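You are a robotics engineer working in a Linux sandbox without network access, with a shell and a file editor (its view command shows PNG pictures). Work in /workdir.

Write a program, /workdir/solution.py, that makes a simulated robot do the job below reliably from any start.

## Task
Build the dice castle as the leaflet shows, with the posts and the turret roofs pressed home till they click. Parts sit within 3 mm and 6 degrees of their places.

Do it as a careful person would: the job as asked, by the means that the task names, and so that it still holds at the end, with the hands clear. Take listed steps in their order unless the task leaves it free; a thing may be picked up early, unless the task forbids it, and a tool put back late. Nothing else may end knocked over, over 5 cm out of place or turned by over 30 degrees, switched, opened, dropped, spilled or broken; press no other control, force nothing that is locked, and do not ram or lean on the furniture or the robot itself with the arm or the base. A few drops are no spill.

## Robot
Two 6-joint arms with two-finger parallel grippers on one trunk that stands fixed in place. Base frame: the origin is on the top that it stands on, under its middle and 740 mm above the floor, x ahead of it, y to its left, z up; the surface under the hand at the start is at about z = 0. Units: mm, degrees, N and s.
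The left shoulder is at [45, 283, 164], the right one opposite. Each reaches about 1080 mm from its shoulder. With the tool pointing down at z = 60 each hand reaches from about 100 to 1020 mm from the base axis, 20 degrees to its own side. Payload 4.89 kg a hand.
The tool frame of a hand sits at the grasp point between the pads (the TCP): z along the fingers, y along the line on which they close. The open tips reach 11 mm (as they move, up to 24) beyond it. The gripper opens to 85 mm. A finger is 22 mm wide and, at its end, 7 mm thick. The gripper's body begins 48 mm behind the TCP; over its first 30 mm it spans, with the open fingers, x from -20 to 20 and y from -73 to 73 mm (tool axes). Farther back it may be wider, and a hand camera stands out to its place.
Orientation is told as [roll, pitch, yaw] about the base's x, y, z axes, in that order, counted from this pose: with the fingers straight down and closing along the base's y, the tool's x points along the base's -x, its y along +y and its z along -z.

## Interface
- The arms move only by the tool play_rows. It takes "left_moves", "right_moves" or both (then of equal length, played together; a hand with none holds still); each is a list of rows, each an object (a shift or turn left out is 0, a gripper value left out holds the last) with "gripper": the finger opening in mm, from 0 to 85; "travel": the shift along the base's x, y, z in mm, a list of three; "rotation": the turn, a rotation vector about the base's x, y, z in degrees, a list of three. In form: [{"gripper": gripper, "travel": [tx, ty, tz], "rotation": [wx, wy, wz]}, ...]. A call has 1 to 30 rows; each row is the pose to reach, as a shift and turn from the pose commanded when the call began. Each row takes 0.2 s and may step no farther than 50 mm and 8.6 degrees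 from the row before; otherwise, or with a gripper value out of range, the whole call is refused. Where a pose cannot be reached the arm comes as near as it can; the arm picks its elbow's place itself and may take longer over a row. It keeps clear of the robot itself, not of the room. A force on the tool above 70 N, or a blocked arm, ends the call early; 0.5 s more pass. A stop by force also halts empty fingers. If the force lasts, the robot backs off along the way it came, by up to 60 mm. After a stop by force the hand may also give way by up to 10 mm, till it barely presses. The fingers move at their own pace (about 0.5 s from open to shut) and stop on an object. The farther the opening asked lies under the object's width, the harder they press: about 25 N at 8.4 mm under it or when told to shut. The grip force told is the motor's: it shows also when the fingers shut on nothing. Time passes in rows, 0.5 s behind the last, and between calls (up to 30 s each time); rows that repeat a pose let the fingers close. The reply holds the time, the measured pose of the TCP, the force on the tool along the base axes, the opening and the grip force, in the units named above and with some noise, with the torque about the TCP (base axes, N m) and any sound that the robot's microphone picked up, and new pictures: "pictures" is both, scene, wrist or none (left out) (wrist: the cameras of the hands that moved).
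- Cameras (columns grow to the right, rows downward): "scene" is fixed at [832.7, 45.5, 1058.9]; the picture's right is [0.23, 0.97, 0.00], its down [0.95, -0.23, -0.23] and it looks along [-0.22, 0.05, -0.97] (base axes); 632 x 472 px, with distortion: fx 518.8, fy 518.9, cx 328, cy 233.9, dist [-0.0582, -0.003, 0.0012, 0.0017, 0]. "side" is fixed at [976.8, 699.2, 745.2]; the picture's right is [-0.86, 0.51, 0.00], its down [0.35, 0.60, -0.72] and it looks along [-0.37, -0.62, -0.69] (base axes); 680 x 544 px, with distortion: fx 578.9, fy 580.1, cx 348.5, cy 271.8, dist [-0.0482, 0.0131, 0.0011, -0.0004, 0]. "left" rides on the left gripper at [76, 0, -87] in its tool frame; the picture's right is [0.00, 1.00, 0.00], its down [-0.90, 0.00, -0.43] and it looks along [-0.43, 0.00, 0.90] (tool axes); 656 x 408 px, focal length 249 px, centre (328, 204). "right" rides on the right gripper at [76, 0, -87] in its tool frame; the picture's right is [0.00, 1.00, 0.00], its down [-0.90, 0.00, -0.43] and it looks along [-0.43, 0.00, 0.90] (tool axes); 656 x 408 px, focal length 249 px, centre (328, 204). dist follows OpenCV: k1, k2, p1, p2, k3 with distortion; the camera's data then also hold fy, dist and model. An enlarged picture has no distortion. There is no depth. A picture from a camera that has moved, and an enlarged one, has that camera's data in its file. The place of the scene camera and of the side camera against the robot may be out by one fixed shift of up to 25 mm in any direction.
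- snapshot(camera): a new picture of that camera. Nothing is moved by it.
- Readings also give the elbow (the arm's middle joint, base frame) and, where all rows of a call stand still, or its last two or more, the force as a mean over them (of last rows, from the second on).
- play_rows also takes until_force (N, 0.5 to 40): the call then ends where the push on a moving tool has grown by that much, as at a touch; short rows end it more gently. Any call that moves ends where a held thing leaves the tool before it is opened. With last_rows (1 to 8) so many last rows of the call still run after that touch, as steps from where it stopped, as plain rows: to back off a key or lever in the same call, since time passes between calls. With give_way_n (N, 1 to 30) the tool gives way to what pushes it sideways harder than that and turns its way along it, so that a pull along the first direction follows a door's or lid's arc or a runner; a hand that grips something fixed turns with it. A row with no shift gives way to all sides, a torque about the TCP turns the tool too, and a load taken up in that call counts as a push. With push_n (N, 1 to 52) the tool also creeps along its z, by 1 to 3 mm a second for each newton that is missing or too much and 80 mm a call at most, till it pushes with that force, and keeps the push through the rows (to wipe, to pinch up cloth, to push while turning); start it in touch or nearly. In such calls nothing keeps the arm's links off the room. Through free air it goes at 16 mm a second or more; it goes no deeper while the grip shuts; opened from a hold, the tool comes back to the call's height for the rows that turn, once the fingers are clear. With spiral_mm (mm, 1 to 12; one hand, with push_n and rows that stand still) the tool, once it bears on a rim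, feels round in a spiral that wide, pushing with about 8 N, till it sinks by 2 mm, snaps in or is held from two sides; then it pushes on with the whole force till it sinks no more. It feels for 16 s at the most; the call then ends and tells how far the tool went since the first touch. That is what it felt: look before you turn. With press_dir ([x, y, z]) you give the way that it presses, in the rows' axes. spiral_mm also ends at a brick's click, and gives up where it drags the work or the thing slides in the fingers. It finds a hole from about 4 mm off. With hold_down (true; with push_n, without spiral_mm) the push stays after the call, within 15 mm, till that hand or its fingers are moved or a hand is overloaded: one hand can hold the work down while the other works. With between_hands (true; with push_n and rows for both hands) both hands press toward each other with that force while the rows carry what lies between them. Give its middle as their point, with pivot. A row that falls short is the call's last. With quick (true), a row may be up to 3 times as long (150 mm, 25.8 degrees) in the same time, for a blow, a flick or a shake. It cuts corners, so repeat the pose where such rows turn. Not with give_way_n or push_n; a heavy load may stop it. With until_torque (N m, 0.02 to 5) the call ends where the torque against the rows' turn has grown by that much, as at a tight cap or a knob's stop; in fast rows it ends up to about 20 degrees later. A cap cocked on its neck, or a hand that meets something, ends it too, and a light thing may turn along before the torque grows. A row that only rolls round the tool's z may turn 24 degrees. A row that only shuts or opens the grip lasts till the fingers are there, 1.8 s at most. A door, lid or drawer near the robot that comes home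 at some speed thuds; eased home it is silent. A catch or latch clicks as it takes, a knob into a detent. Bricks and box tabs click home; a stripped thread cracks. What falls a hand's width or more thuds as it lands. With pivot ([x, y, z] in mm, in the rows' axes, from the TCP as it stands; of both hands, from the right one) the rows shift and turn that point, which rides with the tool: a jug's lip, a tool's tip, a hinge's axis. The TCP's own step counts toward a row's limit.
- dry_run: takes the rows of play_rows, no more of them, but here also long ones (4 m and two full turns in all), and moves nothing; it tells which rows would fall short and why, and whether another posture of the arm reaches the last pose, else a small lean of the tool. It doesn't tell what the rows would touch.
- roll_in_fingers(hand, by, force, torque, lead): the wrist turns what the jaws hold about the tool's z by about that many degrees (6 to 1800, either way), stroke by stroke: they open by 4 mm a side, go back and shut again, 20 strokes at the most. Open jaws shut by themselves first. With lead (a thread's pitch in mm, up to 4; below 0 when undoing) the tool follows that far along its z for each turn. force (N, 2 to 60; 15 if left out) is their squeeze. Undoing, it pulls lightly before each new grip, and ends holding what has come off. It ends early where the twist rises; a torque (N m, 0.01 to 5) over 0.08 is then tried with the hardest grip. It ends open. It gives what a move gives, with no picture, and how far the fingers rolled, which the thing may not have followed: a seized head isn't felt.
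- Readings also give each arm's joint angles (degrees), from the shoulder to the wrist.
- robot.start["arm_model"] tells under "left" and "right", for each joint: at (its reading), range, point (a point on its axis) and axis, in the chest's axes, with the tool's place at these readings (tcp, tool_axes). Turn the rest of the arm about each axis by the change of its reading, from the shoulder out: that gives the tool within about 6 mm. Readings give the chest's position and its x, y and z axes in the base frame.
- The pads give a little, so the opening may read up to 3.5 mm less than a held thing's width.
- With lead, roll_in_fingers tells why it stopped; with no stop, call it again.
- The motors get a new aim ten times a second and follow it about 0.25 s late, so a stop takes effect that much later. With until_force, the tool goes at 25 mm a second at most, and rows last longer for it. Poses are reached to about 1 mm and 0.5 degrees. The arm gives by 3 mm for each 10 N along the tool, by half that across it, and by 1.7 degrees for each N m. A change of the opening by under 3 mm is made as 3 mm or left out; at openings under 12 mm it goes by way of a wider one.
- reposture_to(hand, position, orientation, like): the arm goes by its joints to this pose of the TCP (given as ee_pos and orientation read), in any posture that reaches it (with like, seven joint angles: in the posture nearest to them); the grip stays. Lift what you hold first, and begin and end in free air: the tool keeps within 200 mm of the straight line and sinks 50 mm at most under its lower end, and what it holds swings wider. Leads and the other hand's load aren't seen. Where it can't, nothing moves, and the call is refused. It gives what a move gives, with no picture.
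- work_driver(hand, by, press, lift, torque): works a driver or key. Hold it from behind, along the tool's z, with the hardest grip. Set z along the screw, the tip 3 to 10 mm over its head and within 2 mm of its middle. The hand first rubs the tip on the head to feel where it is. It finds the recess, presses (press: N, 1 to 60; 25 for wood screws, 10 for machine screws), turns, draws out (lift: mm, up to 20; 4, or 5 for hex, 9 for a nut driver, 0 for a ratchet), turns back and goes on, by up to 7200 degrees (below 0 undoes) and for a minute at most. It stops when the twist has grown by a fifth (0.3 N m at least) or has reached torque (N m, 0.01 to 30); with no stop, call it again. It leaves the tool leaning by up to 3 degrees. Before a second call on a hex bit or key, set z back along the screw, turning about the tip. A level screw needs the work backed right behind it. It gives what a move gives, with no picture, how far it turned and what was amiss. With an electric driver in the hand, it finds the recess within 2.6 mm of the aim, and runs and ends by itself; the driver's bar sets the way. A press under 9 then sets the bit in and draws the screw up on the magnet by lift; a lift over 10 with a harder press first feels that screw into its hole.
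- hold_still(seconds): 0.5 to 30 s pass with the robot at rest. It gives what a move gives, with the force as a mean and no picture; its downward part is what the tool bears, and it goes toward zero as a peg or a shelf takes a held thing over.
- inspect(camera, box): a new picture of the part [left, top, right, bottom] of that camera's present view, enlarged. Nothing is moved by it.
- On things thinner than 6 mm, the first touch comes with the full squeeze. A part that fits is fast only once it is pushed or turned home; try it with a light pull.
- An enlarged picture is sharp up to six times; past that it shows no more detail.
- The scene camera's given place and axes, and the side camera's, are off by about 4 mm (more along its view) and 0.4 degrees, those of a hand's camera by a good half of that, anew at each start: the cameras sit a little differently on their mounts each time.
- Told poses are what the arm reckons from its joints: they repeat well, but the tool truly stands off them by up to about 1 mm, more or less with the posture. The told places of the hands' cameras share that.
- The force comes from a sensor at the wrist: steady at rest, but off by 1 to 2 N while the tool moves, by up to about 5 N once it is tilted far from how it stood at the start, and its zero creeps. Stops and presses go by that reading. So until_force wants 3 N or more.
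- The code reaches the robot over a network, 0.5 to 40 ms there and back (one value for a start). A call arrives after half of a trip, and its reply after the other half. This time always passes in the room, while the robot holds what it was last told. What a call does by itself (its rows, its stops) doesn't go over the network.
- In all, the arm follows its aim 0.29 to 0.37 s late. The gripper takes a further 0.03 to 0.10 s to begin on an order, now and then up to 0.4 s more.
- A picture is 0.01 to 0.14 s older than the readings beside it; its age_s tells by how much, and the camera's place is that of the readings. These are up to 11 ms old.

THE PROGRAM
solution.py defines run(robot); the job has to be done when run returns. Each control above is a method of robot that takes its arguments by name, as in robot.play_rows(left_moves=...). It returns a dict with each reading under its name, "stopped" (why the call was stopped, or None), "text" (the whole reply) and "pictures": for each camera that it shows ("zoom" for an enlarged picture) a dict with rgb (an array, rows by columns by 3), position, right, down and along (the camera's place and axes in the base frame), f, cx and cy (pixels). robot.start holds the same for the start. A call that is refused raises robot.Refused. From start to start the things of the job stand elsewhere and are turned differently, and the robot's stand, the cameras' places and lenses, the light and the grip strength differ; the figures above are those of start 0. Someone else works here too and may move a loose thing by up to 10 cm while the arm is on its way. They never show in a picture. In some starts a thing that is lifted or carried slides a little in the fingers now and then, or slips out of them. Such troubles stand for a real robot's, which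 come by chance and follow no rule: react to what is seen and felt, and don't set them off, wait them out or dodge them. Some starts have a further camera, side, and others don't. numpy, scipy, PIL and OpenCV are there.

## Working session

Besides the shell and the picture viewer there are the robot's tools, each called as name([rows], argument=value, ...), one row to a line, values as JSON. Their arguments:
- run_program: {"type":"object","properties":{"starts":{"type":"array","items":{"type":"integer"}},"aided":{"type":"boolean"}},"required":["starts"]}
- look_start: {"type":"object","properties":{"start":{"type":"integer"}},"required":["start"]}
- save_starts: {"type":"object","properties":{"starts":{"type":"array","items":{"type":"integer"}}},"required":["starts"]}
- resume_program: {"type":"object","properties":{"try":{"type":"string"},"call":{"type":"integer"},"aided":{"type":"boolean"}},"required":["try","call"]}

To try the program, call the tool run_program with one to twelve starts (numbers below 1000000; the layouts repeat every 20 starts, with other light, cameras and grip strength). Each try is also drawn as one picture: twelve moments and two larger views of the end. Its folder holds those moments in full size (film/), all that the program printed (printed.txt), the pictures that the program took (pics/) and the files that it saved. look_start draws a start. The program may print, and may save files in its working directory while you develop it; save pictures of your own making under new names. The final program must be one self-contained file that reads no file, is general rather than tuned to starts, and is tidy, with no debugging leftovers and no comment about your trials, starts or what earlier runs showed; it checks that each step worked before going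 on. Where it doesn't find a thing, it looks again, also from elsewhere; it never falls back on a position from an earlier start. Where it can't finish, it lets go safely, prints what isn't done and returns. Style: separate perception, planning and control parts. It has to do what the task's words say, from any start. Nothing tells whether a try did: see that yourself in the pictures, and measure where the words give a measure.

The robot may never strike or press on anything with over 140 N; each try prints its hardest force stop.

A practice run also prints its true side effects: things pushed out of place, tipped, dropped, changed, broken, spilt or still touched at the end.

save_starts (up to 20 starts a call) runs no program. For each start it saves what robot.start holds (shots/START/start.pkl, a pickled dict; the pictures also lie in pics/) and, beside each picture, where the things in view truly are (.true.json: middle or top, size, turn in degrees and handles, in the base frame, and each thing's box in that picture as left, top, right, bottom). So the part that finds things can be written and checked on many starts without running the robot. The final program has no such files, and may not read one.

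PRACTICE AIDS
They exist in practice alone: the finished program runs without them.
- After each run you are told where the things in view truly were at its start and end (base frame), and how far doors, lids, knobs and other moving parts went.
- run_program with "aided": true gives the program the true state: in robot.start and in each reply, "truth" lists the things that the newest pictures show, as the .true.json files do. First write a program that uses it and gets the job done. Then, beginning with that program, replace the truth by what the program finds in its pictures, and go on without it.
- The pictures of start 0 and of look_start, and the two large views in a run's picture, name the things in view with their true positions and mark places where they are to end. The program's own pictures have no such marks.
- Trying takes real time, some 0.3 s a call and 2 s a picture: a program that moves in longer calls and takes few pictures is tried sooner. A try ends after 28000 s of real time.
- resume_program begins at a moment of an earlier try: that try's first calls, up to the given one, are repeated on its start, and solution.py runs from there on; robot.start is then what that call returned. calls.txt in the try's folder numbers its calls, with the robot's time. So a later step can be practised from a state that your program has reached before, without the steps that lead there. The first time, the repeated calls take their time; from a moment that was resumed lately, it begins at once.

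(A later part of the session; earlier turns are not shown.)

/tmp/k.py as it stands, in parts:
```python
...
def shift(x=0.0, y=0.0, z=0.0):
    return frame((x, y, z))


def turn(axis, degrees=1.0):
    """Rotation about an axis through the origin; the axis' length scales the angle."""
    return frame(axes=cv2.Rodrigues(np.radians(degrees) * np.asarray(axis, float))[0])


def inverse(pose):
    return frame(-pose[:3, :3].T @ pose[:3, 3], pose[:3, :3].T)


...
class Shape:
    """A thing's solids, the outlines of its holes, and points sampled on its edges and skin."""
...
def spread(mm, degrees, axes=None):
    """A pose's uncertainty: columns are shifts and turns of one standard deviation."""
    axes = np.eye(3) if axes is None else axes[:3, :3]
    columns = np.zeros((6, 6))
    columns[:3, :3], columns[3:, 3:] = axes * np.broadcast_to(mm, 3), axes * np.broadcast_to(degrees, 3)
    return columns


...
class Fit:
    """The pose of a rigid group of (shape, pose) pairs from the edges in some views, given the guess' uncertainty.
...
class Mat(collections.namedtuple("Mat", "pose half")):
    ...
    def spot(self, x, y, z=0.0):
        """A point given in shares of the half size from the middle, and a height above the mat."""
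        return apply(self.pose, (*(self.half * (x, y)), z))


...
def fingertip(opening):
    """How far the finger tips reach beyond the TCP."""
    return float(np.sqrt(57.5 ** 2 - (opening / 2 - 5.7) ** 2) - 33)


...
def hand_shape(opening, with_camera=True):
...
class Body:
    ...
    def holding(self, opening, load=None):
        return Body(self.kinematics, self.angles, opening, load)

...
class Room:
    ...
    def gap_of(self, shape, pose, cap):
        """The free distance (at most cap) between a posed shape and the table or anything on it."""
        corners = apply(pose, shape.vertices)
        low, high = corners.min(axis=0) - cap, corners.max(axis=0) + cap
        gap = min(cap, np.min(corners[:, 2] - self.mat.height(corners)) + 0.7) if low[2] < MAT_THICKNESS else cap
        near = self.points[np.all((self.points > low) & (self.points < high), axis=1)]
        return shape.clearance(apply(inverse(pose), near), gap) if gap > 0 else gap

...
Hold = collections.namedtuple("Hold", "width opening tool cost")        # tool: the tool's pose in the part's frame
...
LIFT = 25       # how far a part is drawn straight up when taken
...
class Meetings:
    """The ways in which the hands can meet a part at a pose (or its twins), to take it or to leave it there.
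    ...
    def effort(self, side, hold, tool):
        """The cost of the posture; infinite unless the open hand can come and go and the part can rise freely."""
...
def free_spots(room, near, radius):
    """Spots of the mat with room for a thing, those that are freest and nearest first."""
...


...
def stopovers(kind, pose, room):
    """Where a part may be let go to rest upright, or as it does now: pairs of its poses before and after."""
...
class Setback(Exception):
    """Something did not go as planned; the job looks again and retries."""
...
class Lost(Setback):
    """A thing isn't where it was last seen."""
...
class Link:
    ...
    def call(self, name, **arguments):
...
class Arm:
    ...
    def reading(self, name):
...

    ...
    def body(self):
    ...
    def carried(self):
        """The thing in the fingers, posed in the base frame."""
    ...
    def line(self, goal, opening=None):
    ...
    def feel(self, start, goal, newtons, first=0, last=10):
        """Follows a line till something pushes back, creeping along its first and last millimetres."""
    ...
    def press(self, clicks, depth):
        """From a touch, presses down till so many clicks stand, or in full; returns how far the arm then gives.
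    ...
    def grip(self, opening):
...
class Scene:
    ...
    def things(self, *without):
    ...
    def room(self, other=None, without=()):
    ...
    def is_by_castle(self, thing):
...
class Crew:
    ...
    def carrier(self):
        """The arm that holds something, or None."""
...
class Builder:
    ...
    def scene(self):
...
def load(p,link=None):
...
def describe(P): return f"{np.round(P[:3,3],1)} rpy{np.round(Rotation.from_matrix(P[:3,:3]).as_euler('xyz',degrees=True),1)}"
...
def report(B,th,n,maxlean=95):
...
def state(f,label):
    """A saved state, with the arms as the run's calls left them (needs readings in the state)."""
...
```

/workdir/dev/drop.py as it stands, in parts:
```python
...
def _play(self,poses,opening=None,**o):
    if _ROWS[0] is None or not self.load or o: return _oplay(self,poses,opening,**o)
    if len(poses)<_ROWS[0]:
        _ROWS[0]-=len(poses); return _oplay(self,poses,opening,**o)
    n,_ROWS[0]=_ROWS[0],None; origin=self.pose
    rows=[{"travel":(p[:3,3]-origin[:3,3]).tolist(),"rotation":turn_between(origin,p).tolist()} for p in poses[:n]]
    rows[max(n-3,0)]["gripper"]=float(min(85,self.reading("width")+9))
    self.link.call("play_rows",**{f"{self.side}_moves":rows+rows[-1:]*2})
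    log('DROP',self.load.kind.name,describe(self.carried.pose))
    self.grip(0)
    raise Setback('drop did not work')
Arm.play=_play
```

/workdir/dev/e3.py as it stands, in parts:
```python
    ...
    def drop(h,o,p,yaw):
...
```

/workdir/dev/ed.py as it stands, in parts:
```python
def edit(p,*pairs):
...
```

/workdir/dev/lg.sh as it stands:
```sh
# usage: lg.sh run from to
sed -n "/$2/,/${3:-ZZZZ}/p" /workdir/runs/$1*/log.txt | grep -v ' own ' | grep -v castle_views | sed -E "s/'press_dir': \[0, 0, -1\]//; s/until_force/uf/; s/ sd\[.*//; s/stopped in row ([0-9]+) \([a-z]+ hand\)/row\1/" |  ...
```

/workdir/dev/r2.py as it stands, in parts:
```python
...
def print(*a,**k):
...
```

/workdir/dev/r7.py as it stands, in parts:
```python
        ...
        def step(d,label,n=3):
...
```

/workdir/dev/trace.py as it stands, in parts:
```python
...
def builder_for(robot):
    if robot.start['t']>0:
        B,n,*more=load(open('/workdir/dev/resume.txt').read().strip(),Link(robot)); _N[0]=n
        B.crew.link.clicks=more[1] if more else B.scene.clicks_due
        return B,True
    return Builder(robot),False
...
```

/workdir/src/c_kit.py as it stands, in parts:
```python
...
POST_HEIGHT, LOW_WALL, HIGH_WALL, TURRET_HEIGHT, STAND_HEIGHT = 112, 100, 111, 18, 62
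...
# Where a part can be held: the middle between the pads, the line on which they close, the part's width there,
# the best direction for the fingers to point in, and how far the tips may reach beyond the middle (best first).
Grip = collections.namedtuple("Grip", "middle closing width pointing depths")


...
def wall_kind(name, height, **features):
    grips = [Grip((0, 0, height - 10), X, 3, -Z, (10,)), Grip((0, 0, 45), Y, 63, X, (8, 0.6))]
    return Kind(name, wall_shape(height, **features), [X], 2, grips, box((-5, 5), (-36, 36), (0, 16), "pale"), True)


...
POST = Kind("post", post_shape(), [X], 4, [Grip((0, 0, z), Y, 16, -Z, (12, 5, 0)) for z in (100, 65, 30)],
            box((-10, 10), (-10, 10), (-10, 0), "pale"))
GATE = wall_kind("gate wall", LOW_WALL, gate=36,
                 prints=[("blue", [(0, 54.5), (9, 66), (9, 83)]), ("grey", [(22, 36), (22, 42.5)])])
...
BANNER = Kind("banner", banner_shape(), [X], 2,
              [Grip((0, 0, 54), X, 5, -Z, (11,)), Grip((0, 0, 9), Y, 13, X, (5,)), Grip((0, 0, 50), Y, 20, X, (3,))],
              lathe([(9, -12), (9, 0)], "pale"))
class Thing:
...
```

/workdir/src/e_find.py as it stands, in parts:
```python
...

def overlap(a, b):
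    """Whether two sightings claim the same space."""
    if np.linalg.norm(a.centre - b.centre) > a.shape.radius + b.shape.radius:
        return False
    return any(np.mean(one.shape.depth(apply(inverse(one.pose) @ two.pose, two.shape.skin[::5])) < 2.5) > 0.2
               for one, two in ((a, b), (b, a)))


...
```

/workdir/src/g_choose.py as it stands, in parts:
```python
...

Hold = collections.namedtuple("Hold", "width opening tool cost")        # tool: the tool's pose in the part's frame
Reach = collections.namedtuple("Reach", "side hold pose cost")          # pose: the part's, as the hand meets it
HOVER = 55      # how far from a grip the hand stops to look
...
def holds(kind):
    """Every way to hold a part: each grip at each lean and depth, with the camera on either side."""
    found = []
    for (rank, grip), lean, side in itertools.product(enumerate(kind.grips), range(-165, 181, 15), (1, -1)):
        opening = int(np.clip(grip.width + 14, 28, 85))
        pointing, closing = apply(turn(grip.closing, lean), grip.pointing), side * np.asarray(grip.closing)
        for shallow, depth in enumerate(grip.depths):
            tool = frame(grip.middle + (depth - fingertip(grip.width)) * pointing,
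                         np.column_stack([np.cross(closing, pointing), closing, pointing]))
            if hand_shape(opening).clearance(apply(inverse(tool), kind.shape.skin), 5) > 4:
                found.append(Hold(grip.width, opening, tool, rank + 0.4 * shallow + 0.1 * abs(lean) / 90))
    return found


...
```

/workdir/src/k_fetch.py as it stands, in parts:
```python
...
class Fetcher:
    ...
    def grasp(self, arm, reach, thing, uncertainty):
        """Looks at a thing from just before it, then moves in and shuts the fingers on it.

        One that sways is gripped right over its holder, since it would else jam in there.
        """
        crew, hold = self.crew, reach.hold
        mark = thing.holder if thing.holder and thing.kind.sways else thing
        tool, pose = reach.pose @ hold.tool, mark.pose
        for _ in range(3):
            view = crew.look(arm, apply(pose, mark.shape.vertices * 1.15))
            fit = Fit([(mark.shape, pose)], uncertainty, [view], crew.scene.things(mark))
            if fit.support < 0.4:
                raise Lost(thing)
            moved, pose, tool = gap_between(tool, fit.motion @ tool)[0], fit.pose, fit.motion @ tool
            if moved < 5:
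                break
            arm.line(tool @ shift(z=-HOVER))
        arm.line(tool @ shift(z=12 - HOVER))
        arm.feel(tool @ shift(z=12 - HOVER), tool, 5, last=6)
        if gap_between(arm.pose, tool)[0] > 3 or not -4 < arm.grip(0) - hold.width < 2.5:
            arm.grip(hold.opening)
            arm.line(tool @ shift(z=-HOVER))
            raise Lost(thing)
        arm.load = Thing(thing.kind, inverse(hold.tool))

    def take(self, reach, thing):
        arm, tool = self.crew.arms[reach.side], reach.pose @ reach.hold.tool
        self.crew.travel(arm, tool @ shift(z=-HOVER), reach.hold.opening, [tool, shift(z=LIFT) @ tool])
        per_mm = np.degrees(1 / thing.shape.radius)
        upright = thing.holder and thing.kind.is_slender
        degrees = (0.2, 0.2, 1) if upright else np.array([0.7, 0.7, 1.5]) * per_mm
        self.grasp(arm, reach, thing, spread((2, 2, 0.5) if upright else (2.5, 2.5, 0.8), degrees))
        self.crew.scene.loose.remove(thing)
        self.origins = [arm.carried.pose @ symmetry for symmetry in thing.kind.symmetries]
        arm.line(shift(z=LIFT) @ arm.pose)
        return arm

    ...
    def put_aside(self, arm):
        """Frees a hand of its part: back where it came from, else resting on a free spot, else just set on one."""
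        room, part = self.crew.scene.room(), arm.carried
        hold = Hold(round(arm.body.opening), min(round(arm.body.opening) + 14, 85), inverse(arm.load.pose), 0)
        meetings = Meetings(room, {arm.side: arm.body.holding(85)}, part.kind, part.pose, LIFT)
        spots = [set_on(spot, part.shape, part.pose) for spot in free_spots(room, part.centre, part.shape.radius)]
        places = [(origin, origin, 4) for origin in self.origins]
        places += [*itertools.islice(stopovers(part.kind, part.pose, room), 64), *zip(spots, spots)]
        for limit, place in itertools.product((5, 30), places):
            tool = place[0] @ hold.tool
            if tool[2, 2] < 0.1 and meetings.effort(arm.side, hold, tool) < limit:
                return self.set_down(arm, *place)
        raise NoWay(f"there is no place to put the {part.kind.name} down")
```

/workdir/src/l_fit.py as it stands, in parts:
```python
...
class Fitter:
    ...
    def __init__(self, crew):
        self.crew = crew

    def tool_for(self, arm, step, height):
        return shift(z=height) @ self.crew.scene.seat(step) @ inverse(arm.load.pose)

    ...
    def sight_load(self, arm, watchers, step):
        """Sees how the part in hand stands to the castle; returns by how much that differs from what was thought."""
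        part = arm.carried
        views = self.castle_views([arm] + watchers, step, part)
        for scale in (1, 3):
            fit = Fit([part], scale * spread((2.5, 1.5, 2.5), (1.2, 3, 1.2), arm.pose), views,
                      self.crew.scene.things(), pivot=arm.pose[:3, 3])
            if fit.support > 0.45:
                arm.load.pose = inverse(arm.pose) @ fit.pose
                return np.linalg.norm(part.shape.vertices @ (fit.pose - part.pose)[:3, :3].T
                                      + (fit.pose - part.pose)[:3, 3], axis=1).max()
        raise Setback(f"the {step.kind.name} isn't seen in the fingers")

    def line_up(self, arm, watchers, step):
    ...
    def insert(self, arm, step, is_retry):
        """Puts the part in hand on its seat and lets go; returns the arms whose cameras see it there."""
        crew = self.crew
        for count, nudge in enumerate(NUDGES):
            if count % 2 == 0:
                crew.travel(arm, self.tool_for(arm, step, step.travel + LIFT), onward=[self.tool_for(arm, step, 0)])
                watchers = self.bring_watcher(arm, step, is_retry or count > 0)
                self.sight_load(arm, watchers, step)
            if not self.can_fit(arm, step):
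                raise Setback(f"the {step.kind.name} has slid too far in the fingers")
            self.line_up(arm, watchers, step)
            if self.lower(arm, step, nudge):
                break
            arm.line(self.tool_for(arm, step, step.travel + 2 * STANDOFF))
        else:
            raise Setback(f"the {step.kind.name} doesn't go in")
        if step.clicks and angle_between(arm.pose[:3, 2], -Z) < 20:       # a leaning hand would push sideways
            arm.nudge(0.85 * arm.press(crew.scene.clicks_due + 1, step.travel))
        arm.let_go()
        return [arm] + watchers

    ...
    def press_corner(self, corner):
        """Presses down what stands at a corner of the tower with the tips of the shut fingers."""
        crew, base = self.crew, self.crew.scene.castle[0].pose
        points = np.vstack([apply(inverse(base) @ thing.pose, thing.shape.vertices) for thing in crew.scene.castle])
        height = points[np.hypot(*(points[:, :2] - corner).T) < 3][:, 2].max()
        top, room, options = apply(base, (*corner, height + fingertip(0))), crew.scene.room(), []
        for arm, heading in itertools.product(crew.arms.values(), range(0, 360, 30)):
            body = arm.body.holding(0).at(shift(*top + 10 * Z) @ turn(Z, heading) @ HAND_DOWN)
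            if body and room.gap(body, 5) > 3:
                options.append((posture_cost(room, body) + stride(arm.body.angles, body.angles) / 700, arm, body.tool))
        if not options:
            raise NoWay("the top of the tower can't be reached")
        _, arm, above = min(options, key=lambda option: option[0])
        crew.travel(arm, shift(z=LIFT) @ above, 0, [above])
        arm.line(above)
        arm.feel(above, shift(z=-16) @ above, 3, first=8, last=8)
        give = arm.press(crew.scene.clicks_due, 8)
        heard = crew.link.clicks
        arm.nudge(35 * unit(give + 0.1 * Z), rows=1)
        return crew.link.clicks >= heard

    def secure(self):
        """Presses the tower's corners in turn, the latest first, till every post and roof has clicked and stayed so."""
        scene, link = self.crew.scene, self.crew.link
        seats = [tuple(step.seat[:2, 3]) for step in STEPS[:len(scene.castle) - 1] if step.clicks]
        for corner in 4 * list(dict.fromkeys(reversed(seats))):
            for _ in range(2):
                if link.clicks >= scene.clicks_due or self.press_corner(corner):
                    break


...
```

```bash
cd /workdir; W=165 sh dev/lg.sh 025_start37 "STEP 17" | grep -v "saved search" | grep -v STATE | head -70; echo ====;  W=165 sh dev/lg.sh 025_start37 "STEP 12" "STEP 13" | grep -v "saved search" | grep -v STATE| head -40
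```

```text
[ 1214] STEP 17 banner
[ 1214]   plan banner [730.5 284.8  18. ] rpy[0.  0.  1.3] truth-model [-0.5  0.2 -0. ] tilt 0 turn None 0.0 l0w5>l0
[ 1219]    fit232 grasp banner v1 sup0.81 d[ 0.1 -0.3 -0.3  0.1  0.  -1.2]
[ 1221]   #783 t1681.2 l {'uf': 5} pos[730.9, 284.2, 85.5] F[0.0, 0.6, 0.9] w28.1  
[ 1226]   #786 t1687.6 l {} pos[715.3, 81.9, 243.6] F[0.3, 1.2, 1.0] w14.0 heard: thud 
[ 1226] DROP banner [715.2  82.  176.2] rpy[ 0.1  0.1 -0.1]
[ 1227] PRINT Setback: the banner isn't where it was
[ 1227]    at check_load < play < _play < grip < _play < follow < travel < insert < mount < _mount < persist
[ 1237]    fit236 <lambda> banner v3 sup0.11 d[ 2.1 -1.1  0.7 -0.3 -0.4 -0.1]
[ 1237] PRINT Setback: the banner isn't where it was
[ 1237]    at confirm < mount < _mount < persist
[ 1256]   search banner 3 views -> [729.4 135.5  13.1] rpy[-84.3   3.  179.4] tilt 84 s0.66 truth-model [-0.   0.4 -0.7] tilt 85 turn None (7s)
[ 1278]   search banner 3 views -> [729.1 135.7  13.1] rpy[-84.1   0.  178.7] tilt 84 s0.77 truth-model [ 0.5  0.1 -0.8] tilt 85 turn None (8s)
[ 1280]   plan banner [729.1 135.7  13.1] rpy[-84.1   0.  178.7] truth-model [ 0.5  0.1 -0.8] tilt 85 turn None NONE
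[ 1301]   #814 t1778.1 r {'uf': 4} pos[705.2, 109.9, 33.1] F[-0.6, 1.1, 0.8] w0.0  
[ 1303]   #815 t1780.6 r {'uf': 8} pos[747.8, 109.9, 32.6] F[-0.9, 1.5, 0.1] w0.0  
[ 1332]   search banner 3 views -> [765.  132.2  13.3] rpy[-117.7  -79.3 -161.2] tilt 95 s0.64 truth-model [-0.2  0.5 -0. ] tilt 95 turn None (9s)
[ 1333]   plan banner [765.  132.2  13.3] rpy[-117.7  -79.3 -161.2] truth-model [-0.2  0.5 -0. ] tilt 95 turn None NONE
[ 1353]   #831 t1842.1 r {'uf': 4} pos[761.3, 50.9, 32.2] F[-1.5, 0.9, 0.8] w0.0  
[ 1355]   #832 t1843.9 r {'uf': 8} pos[761.1, 78.4, 31.8] F[-0.8, 0.7, 0.3] w0.0  
[ 1372]   search banner 3 views -> [768.8 151.2  14. ] rpy[160.8  84.7  56.1] tilt 95 s0.75 truth-model [-0.2 -0.2 -0.8] tilt 95 turn None (1s)
[ 1377]   plan banner [768.8 151.2  14. ] rpy[160.8  84.7  56.1] truth-model [-0.2 -0.2 -0.8] tilt 95 turn None 19.9 r5w13>>l0
[ 1384]    fit241 grasp banner v1 sup0.68 d[ 0.5 -1.2  0.7  0.1  0.1  0.5]
[ 1386]   #847 t1888.4 r {'uf': 5} pos[766.7, 139.6, 37.3] F[-0.4, 1.4, 1.0] w28.1 the right upper arm leant on something, up to 44 N / hardest press of base, trunk 
[ 1387]   #848 t1889.3 r {} pos[766.6, 139.8, 37.1] F[-0.7, 1.2, 1.0] w28.1 the right upper arm leant on something, up to 44 N / hardest press of base, trunk or arm 
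[ 1387]   #849 t1890.7 r {} pos[762.4, 135.4, 83.8] F[-1.5, 0.5, 0.0] w28.1 the right upper arm leant on something, up to 44 N / hardest press of base, trunk or arm 
[ 1387] PRINT Setback: the banner isn't where it was
[ 1387]    at grasp < take < _take < fetch < mount < _mount < persist
[ 1390]   #850 t1895.0 l {} pos[784.0, 259.0, 261.5] F[0.9, -0.1, 0.0] w0.0 hardest press of base, trunk or arm so far: 44 N 
[ 1392]   #852 t1898.6 r {} pos[742.8, -197.1, 356.1] F[-0.6, 1.4, -0.3] w28.1 hardest press of base, trunk or arm so far: 44 N 
[ 1395]   #853 t1903.9 l {} pos[670.0, 27.0, 261.9] F[-0.5, 0.7, 1.6] w0.0 hardest press of base, trunk or arm so far: 44 N 
[ 1397]   #855 t1906.5 l {} pos[742.9, 266.8, 275.5] F[0.6, -0.1, 0.5] w0.0 hardest press of base, trunk or arm so far: 44 N 
[ 1399]   #856 t1911.1 r {} pos[786.9, 3.4, 273.6] F[-1.9, 1.4, 0.4] w28.1 hardest press of base, trunk or arm so far: 44 N 
[ 1401]   search banner 3 views -> [768.8 151.   13.4] rpy[-173.2   85.3   83.4] tilt 95 s0.71 truth-model [-0.8  0.2 -0.3] tilt 95 turn None (1s)
[ 1402]   #858 tNone r {'camera': 'scene'} posNone FNone wNone taken 
[ 1402]    fit243 _fit_leaflet leaflet v1 sup0.98 d[-1.8 -3.   0.6  0.1  0.  -1. ]
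[ 1404]   #859 t1915.2 l {} pos[755.7, 173.3, 129.7] F[1.4, -0.3, -0.4] w0.0 hardest press of base, trunk or arm so far: 44 N 
[ 1407]   #861 t1920.1 r {} pos[742.4, -197.0, 356.5] F[-0.7, 1.9, -0.1] w28.1 hardest press of base, trunk or arm so far: 44 N 
[ 1409]   #862 t1925.5 l {} pos[744.3, 93.0, 133.9] F[0.2, 0.5, 2.1] w0.0 hardest press of base, trunk or arm so far: 44 N 
[ 1413]   #864 t1932.3 l {} pos[783.9, 194.9, 134.6] F[2.2, -0.9, -1.0] w0.0 hardest press of base, trunk or arm so far: 44 N 
[ 1414]   search banner 3 views -> [768.7 151.4  14.1] rpy[159.8  84.2  55.3] tilt 95 s0.74 truth-model [-0.3 -0.3 -0.6] tilt 95 turn None (1s)
[ 1420]   plan banner [768.7 151.4  14.1] rpy[159.8  84.2  55.3] truth-model [-0.3 -0.3 -0.6] tilt 95 turn None 19.4 r6w13>>l0
[ 1425]   #866 t1945.5 l {} pos[742.8, 266.3, 355.4] F[0.5, 0.6, 0.8] w0.0 hardest press of base, trunk or arm so far: 44 N 
[ 1427]   #867 t1948.7 r {} pos[762.7, 136.7, 87.5] F[-0.9, 0.8, 0.5] w28.1 hardest press of base, trunk or arm so far: 44 N 
[ 1427]    fit245 grasp banner v1 sup0.68 d[ 0.3 -1.2  0.7 -0.1  0.1  0. ]
[ 1428]   #869 t1950.0 r {} pos[763.6, 136.3, 76.1] F[-1.4, 1.2, 0.6] w28.1 hardest press of base, trunk or arm so far: 44 N 
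[ 1429]   #870 t1953.1 r {'uf': 5} pos[765.8, 139.9, 36.9] F[-1.0, 0.8, 1.3] w28.1 the right upper arm leant on something, up to 42 N / hardest press of base, trunk 
[ 1429]   #871 t1954.0 r {} pos[765.8, 139.9, 36.5] F[-1.0, 0.9, 1.4] w28.1 the right upper arm leant on something, up to 42 N / hardest press of base, trunk or arm 
[ 1430]   #872 t1955.4 r {} pos[762.5, 135.4, 84.1] F[-0.6, 1.0, -0.3] w28.1 the right upper arm leant on something, up to 42 N / hardest press of base, trunk or arm
[ 1430] PRINT Setback: the banner isn't where it was
[ 1430]    at grasp < take < _take < fetch < mount < _mount < persist
[ 1432]   #873 t1958.9 r {} pos[742.6, -197.5, 356.2] F[-1.6, 1.4, 0.0] w28.1 hardest press of base, trunk or arm so far: 44 N 
[ 1432]   #874 t1960.9 l {} pos[628.9, 141.4, 262.2] F[0.5, 0.7, 1.1] w0.0 hardest press of base, trunk or arm so far: 44 N 
[ 1434]   #876 t1962.9 r {} pos[742.8, -302.6, 356.6] F[-1.2, 1.4, 0.6] w28.1 hardest press of base, trunk or arm so far: 44 N 
[ 1436]   #877 t1967.3 l {} pos[736.5, -8.9, 260.0] F[-0.5, 1.0, 1.6] w0.0 hardest press of base, trunk or arm so far: 44 N 
[ 1439]   #879 t1971.7 l {} pos[817.2, 279.1, 257.6] F[1.7, -0.6, -1.4] w0.0 hardest press of base, trunk or arm so far: 44 N 
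[ 1448]   search banner 3 views -> [768.9 151.   14.2] rpy[-137.8  -82.  -146.8] tilt 96 s0.67 truth-model [-0.4  0.  -0.5] tilt 95 turn None (8s)
[ 1451]   #881 tNone r {'camera': 'scene'} posNone FNone wNone taken 
[ 1451]    fit247 _fit_leaflet leaflet v1 sup0.99 d[-8.8 -0.   0.5  0.1  0.   2.1]
[ 1453]   #882 t1984.3 l {} pos[713.0, 25.0, 617.4] F[2.5, -0.8, -2.8] w0.0 hardest press of base, trunk or arm so far: 44 N 
[ 1455]   #883 t1987.9 l {} pos[746.4, 100.9, 152.9] F[-0.8, 0.7, 2.1] w0.0 hardest press of base, trunk or arm so far: 44 N 
[ 1457]   #885 t1992.0 l {} pos[743.3, 266.4, 276.3] F[0.1, 0.1, 0.8] w0.0 hardest press of base, trunk or arm so far: 44 N 
[ 1459]   #886 t1995.3 r {} pos[778.3, -119.4, 277.8] F[-2.2, 1.5, 0.0] w28.1 hardest press of base, trunk or arm so far: 44 N 
[ 1460]   #887 t1999.5 r {} pos[758.1, 70.7, 137.2] F[-2.1, 2.8, 0.3] w28.1 hardest press of base, trunk or arm so far: 44 N 
[ 1463]   #889 t2004.1 r {} pos[765.1, -63.6, 274.8] F[-1.9, 2.0, -0.4] w28.1 hardest press of base, trunk or arm so far: 44 N 
[ 1465]   #890 t2007.5 r {} pos[742.6, -196.6, 356.7] F[-1.0, 1.0, 0.3] w28.1 hardest press of base, trunk or arm so far: 44 N 
[ 1466]   #891 t2010.9 l {} pos[792.2, 169.3, 145.7] F[1.6, -0.4, -0.3] w0.0 hardest press of base, trunk or arm so far: 44 N 
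[ 1467]   search banner 3 views -> [769.1 151.1  13.1] rpy[169.   85.1  64.3] tilt 95 s0.72 truth-model [-0.6 -0.   0. ] tilt 95 turn None (1s)
[ 1468]   plan banner [769.1 151.1  13.1] rpy[169.   85.1  64.3] truth-model [-0.6 -0.   0. ] tilt 95 turn None NONE
[ 1481]   #893 t2024.4 l {} pos[743.0, 266.7, 275.6] F[0.3, -0.1, 0.2] w0.0 hardest press of base, trunk or arm so far: 44 N 
====
[  742] STEP 12 roof
[  755]   search roof 3 views -> [ 733.9 -106.4   20.8] rpy[166.7  64.5   0.5] tilt 115 s0.89 truth-model [-178.4   57.3    0.1] tilt 115 turn None (1s)
[  764]   plan roof [ 733.9 -106.4   20.8] rpy[166.7  64.5   0.5] truth-model [-178.4   57.3    0.1] tilt 115 turn None 4.5 r40w25>r75
[  771]    fit157 grasp roof v1 sup0.91 d[ 0.5  0.1  0.1  0.2 -0.3  0.8]
[  772]   #532 t1091.7 r {'uf': 5} pos[712.3, -112.8, 33.4] F[1.2, 1.1, 1.7] w39.2  
[  784]    fit161 sight_load roof v2 sup0.81 d[-1.   0.2  0.8  2.5  5.8  0.2]
[  784] PRINT Setback: the roof has slid too far in the fingers
[  784]    at insert < mount < _mount < persist
[  789]   #542 t1116.8 r {} pos[710.4, -106.0, 231.2] F[2.4, 0.8, 1.2] w0.0 heard: thud / row13: the held thing left the tool 
[  789] PRINT Setback: the roof isn't where it was
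[  789]    at check_load < play < _play < follow < travel < set_down < put_aside < mount < _mount < persist
[  798]   search roof 3 views -> [707.3 -34.2  21.5] rpy[156.6  63.   45. ] tilt 115 s0.79 truth-model [-161.4   -4.5   -0.6] tilt 115 turn None (1s)
[  815]   search roof 3 views -> [707.5 -34.4  20.7] rpy[-169.6   65.    81.9] tilt 115 s0.77 truth-model [-161.4   -4.4    0.2] tilt 115 turn None (1s)
[  823]   plan roof [707.5 -34.4  20.7] rpy[-169.6   65.    81.9] truth-model [-161.4   -4.4    0.2] tilt 115 turn None 4.4 r40w25>r75
[  829]    fit164 grasp roof v1 sup0.91 d[-0.1 -0.4  0.9  0.4  0.2  0.8]
[  830]   #562 t1178.8 r {'uf': 5} pos[700.8, -57.3, 35.2] F[-0.3, 2.6, 0.8] w38.8  
[  841]    fit168 sight_load roof v2 sup0.79 d[-0.7  1.6  0.   0.6  0.2  0.4]
[  844]    fit172 sight_load roof v2 sup0.80 d[ 0.  -0.  -0.1 -0.   0.2  0. ]
[  847]   #573 t1199.3 r {'uf': 6} pos[536.2, -21.0, 167.2] F[3.2, 2.7, 2.8] w24.4 row10: TOUCH 
[  851]    fit176 <lambda> roof v2 sup0.83 d[-0.4  0.2  1.3  0.  -0.5 -0.1]
[  856]   #580 t1209.9 l {'uf': 3} pos[546.9, -1.3, 208.3] F[0.1, 0.6, 1.7] w0.0 row11: TOUCH 
[  860]   #583 t1213.4 l {} pos[546.8, -1.3, 206.4] F[-0.2, -0.4, 19.7] w0.0 heard: snap 
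[  862]    truth-model [  -6.   -51.9 -152.6] tilt 115 turn None clicks 5
[  862] STEP 13 roof
```

```bash
cd /workdir; ls runs/025_start37/state_17* runs/025_start35/state* | tr '\n' ' '; cat /tmp/p1.py | head -30; grep -n "def state\|def offline\|def why\|def report\|def tell" -A8 /tmp/k.py | cut -c1-200 | head -80
```

```text
runs/025_start35/state_0.pkl runs/025_start35/state_0a1.pkl runs/025_start35/state_0a10.pkl runs/025_start35/state_0a11.pkl runs/025_start35/state_0a2.pkl runs/025_start35/state_0a3.pkl runs/025_start35/state_0a4.pkl runs/025_start35/state_0a5.pkl runs/025_start35/state_0a6.pkl runs/025_start35/state_0a7.pkl runs/025_start35/state_0a8.pkl runs/025_start35/state_0a9.pkl runs/025_start37/state_17.pkl runs/025_start37/state_17a1.pkl runs/025_start37/state_17a2.pkl runs/025_start37/state_17a3.pkl runs/025_start37/state_17a4.pkl import os; os.environ['OPENBLAS_NUM_THREADS']='1'
exec(open('/tmp/k.py').read())
for f in sys.argv[1:]:
    B=offline(f); sc=B.scene; out=[]; t=time.time()
    for th in sc.loose: th.examined=True
    for step in STEPS:
        t0=time.time()
        try: th,p=B.fetcher.choose(step)
        except NoWay: th,p=[x for x in sc.loose if x.kind is step.kind][0],None
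        (not p or p.cost>1.5) and out.append(step.kind.name[:3]+' '+tell(p)+(f' ({time.time()-t0:.0f}s)' if time.time()-t0>4 else ''))
        sc.loose.remove(th); sc.castle.append(Thing(step.kind,sc.seat(step)))
    print(f.split('start')[1],'%.0fs'%(time.time()-t),'|'.join(out),flush=True)
2636:def why(M,side,hold,pose,sc):
2637-    tool=pose@hold.tool; room=M.room; out=[]
2638-    def culprit(body):
2639-        c={}
2640-        for t in sc.things()+[sc.leaflet]:
2641-            if np.linalg.norm(t.centre-apply(pose,M.kind.shape.centre))<3: continue
2642-            c[t.kind.name]=min(c.get(t.kind.name,9),Room(sc.mat,None,[t]).gap(body,6))
2643-        if Room(sc.mat,None,[]).gap(body,6)<1.4: return 'table/self'
2644-        k=min(c,key=c.get); return k
--
2655:def offline(f):
2656-    s=int(f.split('start')[1]); r=FakeRobot(s%20); B=Builder(r); B.crew.scene=load(f'{f}/survey2.pkl' if os.path.exists(f'{f}/survey2.pkl') else f'{f}/state_0.pkl',B.crew.link)[0].scene; upgrade(
2657-def upgrade(sc):
2658-    for t in sc.loose:
2659-        if t.__dict__.get('stands'): t.holder=Thing(STAND,t.pose,t.kind.holder)
2660-def advance(B,n):
2661-    sc=B.scene
2662-    for step in STEPS[:n]:
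2663-        c=[t for t in sc.loose if t.kind is step.kind]
--
2666:def report(B,th,n,maxlean=95):
2667-    step=STEPS[n]; sc=B.scene
2668-    S,T=B.fetcher._meetings(th,step)
2669-    for i,h in enumerate(holds(th.kind)):
2670-        k=np.argmin(S.costs[i]); tool=S.poses[k]@h.tool; l=angle_between(tool[:3,2],-Z)
2671-        if l<maxlean:
2672-            print(f"c{h.cost:.1f} w{h.width} lean{l:.0f} cam{np.round(tool[:2,0],1)}",[why(S,sd,h,S.poses[k],sc) for sd in('left','right')],[(lambda b:b and round(b.cost,1))(T.best(sd,i)) for sd 
2673-def lean(r): return f"{r.side[0]}{angle_between((r.pose@r.hold.tool)[:3,2],-Z):.0f}"
2674:def tell(p): return f"{p.cost:.1f} {lean(p.take)}w{p.take.hold.width}{'>>' if p.give else '_' if p.stopover is not None else '>'}{lean(p.leave)}" if p else 'NONE'
2675:def state(f,label):
2676-    """A saved state, with the arms as the run's calls left them (needs readings in the state)."""
2677-    s=int(f.split('start')[1]); r=FakeRobot(s%20); link=Link(r); got=load(f'{f}/state_{label}.pkl',link)
2678-    if len(got)>2: link.readings=got[2]; r.st=dict(got[2]); link.clicks=got[3]
2679-    upgrade(got[0].scene); return got[0]
```

```bash
cd /workdir; cat > /tmp/t.py <<'E'
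import os; os.environ['OPENBLAS_NUM_THREADS']='1'
exec(open('/tmp/k.py').read())
np.set_printoptions(suppress=True,linewidth=200,precision=1)
B=state('runs/025_start37','17a3'); sc=B.scene
th=sc.lost[0]; sc.loose.append(th); print(describe(th.pose))
print([(t.kind.name,t.centre) for t in sc.holders if np.linalg.norm(t.centre-th.centre)<120])
report(B,th,17,40)
B=state('runs/025_start35','0a2'); arm=B.crew.carrier(); room=B.scene.room(); part=arm.carried
print(arm.side,arm.body.opening,describe(part.pose), len(free_spots(room, part.centre, part.shape.radius)), part.shape.radius)
print([(t.kind.name,t.centre) for t in B.scene.loose if not t.holder])
E
python3 /tmp/t.py 2>&1 | cut -c1-220; sed -n '/^def parking_places/,$p' src/f_plan.py; sed -n '/^class Passage/,/^def keeps_off/p' src/f_plan.py | head -80
```

```text
[768.8 151.2  14. ] rpy[160.8  84.7  56.1]
[('stand', array([730.3, 184.6,  12. ]))]
c1.2 w13 lean10 cam[-0.3 -1. ] ['table', 'table'] [None, None]
c1.2 w13 lean10 cam[0.3 1. ] ['table', 'table'] [None, None]
c1.2 w13 lean25 cam[-0.2 -0.9] ['table', 'table'] [None, None]
c1.2 w13 lean25 cam[0.2 0.9] ['table', 'table'] [None, None]
c1.0 w13 lean25 cam[0.2 0.9] ['table', 'table'] [None, None]
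c1.0 w13 lean25 cam[-0.2 -0.9] ['table', 'table'] [None, None]
c1.0 w13 lean10 cam[0.3 1. ] ['table', 'table'] [None, None]
c1.0 w13 lean10 cam[-0.3 -1. ] ['table', 'table'] [None, None]
c1.0 w13 lean5 cam[0.3 1. ] ['ok b16', 'ok b9'] [None, None]
c1.0 w13 lean5 cam[-0.3 -1. ] ['ok b16', 'ok b9'] [None, None]
c1.0 w13 lean20 cam[0.2 0.9] ['table', 'table'] [None, None]
c1.0 w13 lean20 cam[-0.2 -0.9] ['table', 'table'] [None, None]
c1.0 w13 lean35 cam[0.2 0.8] ['table', 'table'] [None, None]
c1.0 w13 lean35 cam[-0.2 -0.8] ['table', 'table'] [None, None]
c1.2 w13 lean35 cam[-0.2 -0.8] ['table', 'table'] [None, None]
c1.2 w13 lean35 cam[0.2 0.8] ['table', 'table'] [None, None]
c1.2 w13 lean20 cam[-0.2 -0.9] ['table', 'table'] [None, None]
c1.2 w13 lean20 cam[0.2 0.9] ['table', 'table'] [None, None]
c1.2 w13 lean5 cam[-0.3 -1. ] ['ok b16', 'ok b9'] [None, None]
c1.2 w13 lean5 cam[0.3 1. ] ['ok b16', 'ok b9'] [None, None]
c2.2 w20 lean10 cam[-0.3 -1. ] ['table', 'table'] [None, None]
c2.2 w20 lean10 cam[0.3 1. ] ['table', 'table'] [None, None]
c2.2 w20 lean25 cam[-0.2 -0.9] ['table', 'table'] [None, None]
c2.2 w20 lean25 cam[0.2 0.9] ['table', 'table'] [None, None]
c2.0 w20 lean25 cam[0.2 0.9] ['table', 'table'] [None, None]
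c2.0 w20 lean25 cam[-0.2 -0.9] ['table', 'table'] [None, None]
c2.0 w20 lean10 cam[0.3 1. ] ['table', 'table'] [None, None]
c2.0 w20 lean10 cam[-0.3 -1. ] ['table', 'table'] [None, None]
c2.0 w20 lean5 cam[0.3 1. ] ['table', 'table'] [None, None]
c2.0 w20 lean5 cam[-0.3 -1. ] ['table', 'table'] [None, None]
c2.0 w20 lean20 cam[0.2 0.9] ['table', 'table'] [None, None]
c2.0 w20 lean20 cam[-0.2 -0.9] ['table', 'table'] [None, None]
c2.0 w20 lean35 cam[0.2 0.8] ['table', 'table'] [None, None]
c2.0 w20 lean35 cam[-0.2 -0.8] ['table', 'table'] [None, None]
c2.2 w20 lean35 cam[-0.2 -0.8] ['table', 'table'] [None, None]
c2.2 w20 lean35 cam[0.2 0.8] ['table', 'table'] [None, None]
c2.2 w20 lean20 cam[-0.2 -0.9] ['table', 'table'] [None, None]
c2.2 w20 lean20 cam[0.2 0.9] ['table', 'table'] [None, None]
c2.2 w20 lean5 cam[-0.3 -1. ] ['table', 'table'] [None, None]
c2.2 w20 lean5 cam[0.3 1. ] ['table', 'table'] [None, None]
left 10.8 [ 571.3 -261.1   40.4] rpy[  0.1  -0.3 -78.8] 3 40.620192023179804
[('ring', array([ 620.3, -105.4,   19.2])), ('roof', array([498.7, -25.5,  14.6])), ('roof', array([ 678.1, -269.9,   14.6])), ('roof', array([ 700.1, -156.2,   14.5])), ('roof', array([ 729.9, -284.9,   24.2]))]
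def parking_places(body, room):
    """Free postures high over an arm's own end of the mat, the nearest first."""
    side = np.sign(body.centres[0, 1])
    places = [body.at(shift(*room.mat.spot(x, side * y, z)) @ HAND_DOWN)
              for x, y, z in itertools.product((-0.8, 0, 0.8), (0.55, 0.8, 1.05, 1.3), (270, 350))]
    places = sorted(filter(None, places), key=lambda place: stride(body.angles, place.angles))
    return (place for place in places if room.brush(place) == 0 and room.gap(place, 30) >= 30)
class Passage:
    """The search for a way between two postures.

    A way keeps a margin, or near its ends what the ends have. Away from them it leads over the top of everything,
    since things may have been moved since they were seen.
    """

    MARGIN, HEIGHTS = 14, (165, 205, 270, 340)

    def __init__(self, room, start, end):
        self.room, self.ends, self.kinematics = room, (start, end), start.kinematics
        self.gaps = [room.gap(body, self.MARGIN) for body in self.ends]
        self.lows = [body.lowest for body in self.ends]
        self.brush = max(map(room.brush, self.ends))

    def is_free(self, angles):
        body = self.ends[0].bent(angles)
        offsets = [body.tool[:3, 3] - end.tool[:3, 3] for end in self.ends]
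        need = min(gap + 0.12 * max(np.linalg.norm(offset) - 40, 0) for gap, offset in zip(self.gaps, offsets))
        floor = min(low - 15 + 1.5 * max(np.hypot(*offset[:2]) - 40, 0) for low, offset in zip(self.lows, offsets))
        return (body.lowest >= min(floor, 135) and self.room.brush(body) <= self.brush + 3
                and self.room.gap(body, self.MARGIN) >= min(need, self.MARGIN) - 1.5)

    def passable(self, corners):
        return all(map(self.is_free, np.random.default_rng(0).permutation(self.kinematics.between(corners, 16))))

    def lifts(self, index):
        """Ways straight up from one end, to each of the heights, as far as they are free."""
        body, ways = self.ends[index], []
        for height in self.HEIGHTS:
            top = self.kinematics.reach(shift(z=max(height - self.lows[index], 0)) @ body.tool)
            is_open = top is not None and self.passable([ways[-1][-1] if ways else body.angles, top])
            ways.append([body.angles, top] if is_open else ways[-1] if ways else [body.angles])
        return ways

    def route(self):
        start, end = self.ends
        if np.hypot(*(end.tool - start.tool)[:2, 3]) < 80 and self.passable([start.angles, end.angles]):
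            return [start.angles, end.angles]
        trees = [self.lifts(0), self.lifts(1)]
        for out, back in zip(*trees):
            if self.passable([out[-1], back[-1]]):
                return out + back[::-1]
        return self._explore([tree + [[body.angles]] for tree, body in zip(trees, self.ends)])

    def _explore(self, trees):
        """Grows a tree of free ways from each end, toward random postures and toward each other, till they meet."""
        dice, (start, end) = np.random.default_rng(0), self.ends
        for attempt in range(500):
            target = dice.normal(start.angles + dice.uniform() * (end.angles - start.angles), (14, 16, 18, 30, 30, 50))
            target = self.kinematics.reach(self.kinematics.chain(target)[0])
            if target is not None:
                first = self._grow(trees[attempt % 2], target)
                second = self._grow(trees[1 - attempt % 2], first[-1])
                if np.allclose(first[-1], second[-1]):
                    return self._shortened((first + second[-2::-1])[::1 - 2 * (attempt % 2)])
        return None

    def _grow(self, tree, target):
        way = min(tree, key=lambda way: stride(way[-1], target))
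        free = list(itertools.takewhile(self.is_free, self.kinematics.between([way[-1], target], 16)[1:]))
        if free:
            tree.append(way := way + free[-1:])
        return way

    def _shortened(self, corners):
        for index in range(len(corners) - 1, 1, -1):
            if self.passable([corners[0], corners[index]]):
                return corners[:1] + self._shortened(corners[index:])
        return corners[:1] + self._shortened(corners[1:]) if len(corners) > 2 else corners


def keeps_off(body, others, gap):
```

```bash
cd /workdir; cat > /tmp/t.py <<'E'
import os; os.environ['OPENBLAS_NUM_THREADS']='1'
exec(open('/tmp/k.py').read())
np.set_printoptions(suppress=True,linewidth=200,precision=1)
B=state('runs/025_start35','0a2'); arm=B.crew.carrier(); room=B.scene.room(); part=arm.carried
print(free_spots(room, part.centre, part.shape.radius), room.mat.spot(-1,-1), room.mat.spot(1,1))
hold = Hold(round(arm.body.opening), min(round(arm.body.opening) + 14, 85), inverse(arm.load.pose), 0)
M=Meetings(room, {arm.side: arm.body.holding(85)}, part.kind, part.pose, LIFT)
for a,b in list(stopovers(part.kind, part.pose, room))[::3]:
    t=a@hold.tool; print(t[:3,3],t[2,2],M.effort('left',hold,t), room.gap_of(hand_shape(hold.width),t,2))
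print([fingertip(w) for w in (0,10,25,50,63,69,77,85)])
E
python3 /tmp/t.py 2>&1 | cut -c1-220
```

```text
[array([ 616., -219.,    6.]), array([ 616., -282.,    6.]), array([680.8, 348. ,   6. ])] [ 454. -387.    6.] [778. 453.   6.]
[ 616.  -219.    30.2] -1.0 inf 0.3645426425334122
[ 616.  -219.    30.2] -1.0 inf 0.3645426425334122
[ 616.  -219.    30.2] -1.0 inf 0.3645426425334122
[ 616.  -282.    30.2] -1.0 inf 0.3645426425334122
[ 616.  -282.    30.2] -1.0 inf 0.3645426425334122
[ 616.  -282.    30.2] -1.0 inf 0.3645426425334122
[680.8 348.   30.2] -1.0 inf 0.3645426425334122
[680.8 348.   30.2] -1.0 inf -1.2807895254368162
[24.216780755299403, 24.49573897255344, 24.096497265594152, 21.164194815394424, 18.38686602625227, 16.76755971513974, 14.227216729339446, 11.181557238286658]
```

```bash
cd /workdir; cat > /tmp/e.py <<'E'
exec(open('/workdir/dev/ed.py').read())
edit('c_kit.py',
 ('Grip((0, 0, 45), Y, 63, X, (8, 0.6))','Grip((0, 0, 45), Y, 63, X, (8, -1))'),
 ("""# the best direction for the fingers to point in, and how far the tips may reach beyond the middle (best first).
""","""# the best direction for the fingers to point in, and how far the tips may reach beyond the middle (best first).
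# Tips that stop short of the middle are for a thing that lies flat: they then feel for what it lies on.
"""),
 ('Grip((0, 0, 9), Y, 13, X, (5,)), Grip((0, 0, 50), Y, 20, X, (3,))','Grip((0, 0, 9), Y, 13, X, (5, 1)), Grip((0, 0, 50), Y, 20, X, (3,))'),
 ("""GATE = wall_kind(""","""POST_FLIP = shift(z=POST_HEIGHT) @ turn(X, 180)      # turns a post end for end, which leaves it looking much the same
GATE = wall_kind("""))
edit('g_choose.py',
 ('''Hold = collections.namedtuple("Hold", "width opening tool cost")        # tool: the tool's pose in the part's frame
Reach = collections.namedtuple("Reach", "side hold pose cost")          # pose: the part's, as the hand meets it''',
  '''Hold = collections.namedtuple("Hold", "width opening tool cost skims")  # tool: the tool's pose in the part's frame
Reach = collections.namedtuple("Reach", "side hold pose cost")          # pose: the part's, as the hand meets it'''),
 ('found.append(Hold(grip.width, opening, tool, rank + 0.4 * shallow + 0.1 * abs(lean) / 90))','found.append(Hold(grip.width, opening, tool, rank + 0.4 * shallow + abs(lean) / 900, depth < 0))'))
edit('k_fetch.py',
 (("""        arm.line(tool @ shift(z=12 - HOVER))
        arm.feel(""","""    def take(self"""),
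"""        arm.line(tool @ shift(z=12 - HOVER))
        arm.feel(tool @ shift(z=12 - HOVER), tool @ shift(z=10 * hold.skims), 5, last=6 + 10 * hold.skims)
        if hold.skims:      # the tips reach farther as they shut
            arm.line(arm.pose @ shift(z=fingertip(hold.opening) - fingertip(hold.width) + 0.4))
        sunk = (inverse(tool) @ arm.pose)[2, 3]
        if sunk < -3 or not -4 < arm.grip(0) - hold.width < 2.5:
            arm.grip(hold.opening)
            arm.line(tool @ shift(z=-HOVER))
            raise Lost(thing)
        arm.load = Thing(thing.kind, inverse(hold.tool @ shift(z=sunk)))

"""),
 ("inverse(arm.load.pose), 0)\n","inverse(arm.load.pose), 0, False)\n"),
 ("""        for limit, place in itertools.product((5, 30), places):
            tool = place[0] @ hold.tool
""","""        for (limit, height), place in itertools.product(((5, 0), (30, 0), (30, 15)), places):
            tool = shift(z=height) @ place[0] @ hold.tool
"""))
edit('e_find.py',
 ("def overlap(a, b):",'''def is_end_for_end(pose, views, others):
    """Whether close views show a post's foot where its pin is thought to be."""
    body, foot, pin, *ribs = POST.shape.solids
    ends, shaft = Shape([foot, pin]), (Shape([body, *ribs]), pose)
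    as_thought, flipped = (Fit([(ends, guess)], spread(0.4, 0.2), views, [shaft, *others], (1, 0))
                           for guess in (pose, pose @ POST_FLIP))
    FLIPLOG(as_thought, flipped)
    return flipped.support > as_thought.support + 0.1


def overlap(a, b):'''))
edit('l_fit.py',
 ("""            if fit.support > 0.45:
                arm.load.pose = inverse(arm.pose) @ fit.pose
""","""            if fit.support > 0.45:
                arm.load.pose = inverse(arm.pose) @ fit.pose
                if step.kind is POST and is_end_for_end(fit.pose, views, self.crew.scene.things()):
                    arm.load.pose = arm.load.pose @ POST_FLIP
                    raise Setback("the post is upside down")
"""),
 ("""        self.crew = crew

    def tool_for""","""        self.crew = crew
        self.silent = 0     # how many clicks are missing in spite of all pressing

    def tool_for"""),
 ("arm.press(crew.scene.clicks_due + 1, step.travel)","arm.press(crew.link.clicks + 1, step.travel)"),
 ("give = arm.press(crew.scene.clicks_due, 8)","give = arm.press(crew.scene.clicks_due - self.silent, 8)"),
 ("""                if link.clicks >= scene.clicks_due or self.press_corner(corner):
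                    break
""","""                if link.clicks >= scene.clicks_due - self.silent or self.press_corner(corner):
                    break
        self.silent = max(scene.clicks_due - link.clicks, 0)
"""))
E
python3 /tmp/e.py; cat dev/hooks.py | head -20; cat dev/ed.py; grep -n "origins" src/*.py
```

```text
import pickle, time, sys, os, json
sys.path.insert(0,'/workdir')
_T0=time.time()
_LOG=open('log.txt','a')
def log(*a):
    print(f"[{time.time()-_T0:5.0f}]",*a,file=_LOG,flush=True)
_NAMED={}
for _n,_v in list(globals().items()):
    if isinstance(_v,Kind):
        _NAMED[_n]=_v; _NAMED[_n+'.shape']=_v.shape
        if _v.holder: _NAMED[_n+'.holder']=_v.holder; _NAMED[_n+'.standing']=_v.rests[-1][1]
_NAMED['LEAFLET_WEDGE']=LEAFLET_WEDGE
_IDS={id(v):k for k,v in _NAMED.items()}
_CLASSES={n:v for n,v in list(globals().items()) if isinstance(v,type) and v.__module__==Thing.__module__}
class _P(pickle.Pickler):
    def persistent_id(self,o):
        if isinstance(o,type) and _CLASSES.get(o.__name__) is o: return 'class:'+o.__name__
        if type(o).__name__=='Link': return 'link'
        return _IDS.get(id(o))

def edit(p,*pairs):
    p='/workdir/src/'+p if '/' not in p else p
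    s=open(p).read()
    for a,b in pairs:
        if isinstance(a,tuple):
            i=s.index(a[0]); j=s.index(a[1],i+1) if a[1] else len(s); s=s[:i]+b+s[j:]
        else:
            assert s.count(a)==1,(p,a,s.count(a))
            s=s.replace(a,b)
    open(p,'w').write(s)
src/k_fetch.py:15:        self.origins = []       # the poses in which the part in hand can go back where it was taken from
src/k_fetch.py:131:        self.origins = [arm.carried.pose @ symmetry for symmetry in thing.kind.symmetries]
src/k_fetch.py:158:        self.origins = []
src/k_fetch.py:167:        places = [(origin, origin, 4) for origin in self.origins]
```

```bash
cd /workdir; cat > /tmp/e.py <<'E'
exec(open('/workdir/dev/ed.py').read())
edit('e_find.py',("    FLIPLOG(as_thought, flipped)\n",""))
edit('k_fetch.py',("""        self.origins = [arm.carried.pose @ symmetry for symmetry in thing.kind.symmetries]
""","""        twins = [] if self.crew.scene.is_by_castle(thing) else thing.kind.symmetries
        self.origins = [arm.carried.pose @ twin for twin in twins]
"""))
edit('dev/trace.py',("        return B,True","        B.fitter.__dict__.setdefault('silent',0)\n        return B,True"))
edit('dev/drop.py',("""    self.grip(0)
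    raise Setback('drop did not work')""","""    self.link.call("hold_still",seconds=1.0)
    self.link.call("play_rows",**{f"{self.side}_moves":[{"gripper":float(min(85,self.reading("width")+12))}]*3})
    self.grip(0)
    raise Setback('drop did not work')"""))
E
python3 /tmp/e.py; sh dev/mk.sh dev/trace.py dev/r2.py; echo /workdir/runs/025_start34/state_4a1.pkl > dev/resume.txt; echo 5 > dev/upto.txt
```

```text
(no output)
```

resume_program(try="025_start34", call=150, aided=true)

```text
start 34: the program ran to its end; ended at 2467 s after 610 calls; force stops 0; side effects: none; picture: runs/026_start34/film.png
truly, at the start (base frame, mm): dice ramp middle [716.0, -195.0, 26.0], turned -92.0 degrees; battlement ring middle [403.0, -199.0, 16.0], turned -72.0 degrees; gate wall middle [501.0, 175.0, 56.0], turned 90.0 degrees; plain wall middle [501.0, 275.0, 56.0], turned 90.0 degrees; window wall middle [530.0, 359.0, 62.0], turned -180.0 degrees; window wall middle [530.0, 419.0, 62.0], turned -180.0 degrees; orange baffle middle [612.0, 354.0, 27.0], turned 6.0 degrees; yellow baffle middle [631.0, 285.0, 58.0], turned 90.0 degrees; banner middle [730.0, 185.0, 44.0], turned 90.0 degrees; banner middle [730.0, 285.0, 44.0], turned 90.0 degrees; corner post middle [500.0, -95.0, 71.0], turned 90.0 degrees; corner post middle [500.0, -160.0, 71.0], turned 90.0 degrees; corner post middle [500.0, -225.0, 71.0], turned 90.0 degrees; corner post middle [500.0, -290.0, 71.0], turned 90.0 degrees; turret roof middle [498.0, 16.0, 14.0], turned 177.0 degrees; turret roof middle [535.0, -244.0, 14.0], turned -74.0 degrees
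truly, at the end (base frame, mm): dice ramp middle [582.0, 36.0, 29.0], turned 89.0 degrees; battlement ring middle [403.0, -199.0, 16.0], turned -72.0 degrees; gate wall middle [503.0, 175.0, 56.0], turned 90.0 degrees; plain wall middle [503.0, 275.0, 56.0], turned 90.0 degrees; window wall middle [530.0, 357.0, 61.0], turned 180.0 degrees; window wall middle [530.0, 417.0, 61.0], turned 180.0 degrees; orange baffle middle [612.0, 354.0, 27.0], turned 6.0 degrees; yellow baffle middle [631.0, 285.0, 58.0], turned 90.0 degrees; banner middle [730.0, 185.0, 44.0], turned 90.0 degrees; banner middle [730.0, 285.0, 44.0], turned 90.0 degrees; corner post middle [618.0, -1.0, 75.0], turned 90.0 degrees; corner post middle [601.0, 15.0, 34.0], turned 162.0 degrees; corner post middle [547.0, 72.0, 75.0], turned 87.0 degrees; corner post middle [546.0, 0.0, 75.0], turned 89.0 degrees; turret roof middle [498.0, 16.0, 14.0], turned 177.0 degrees; turret roof middle [535.0, -244.0, 14.0], turned -74.0 degrees
GAVE UP ['4:post lost', '4:post lost', '4:post lost', '4:post lost', '4:post lost', '4:post lost', "4:post doesn't come to lie as wanted", "4:post doesn't come to lie as wanted", "4:post doesn't come to lie as wanted", "4:post doesn't come to lie as wanted", "4:post doesn't come to lie as wanted", "4:post doesn't come to lie as wanted"]
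```

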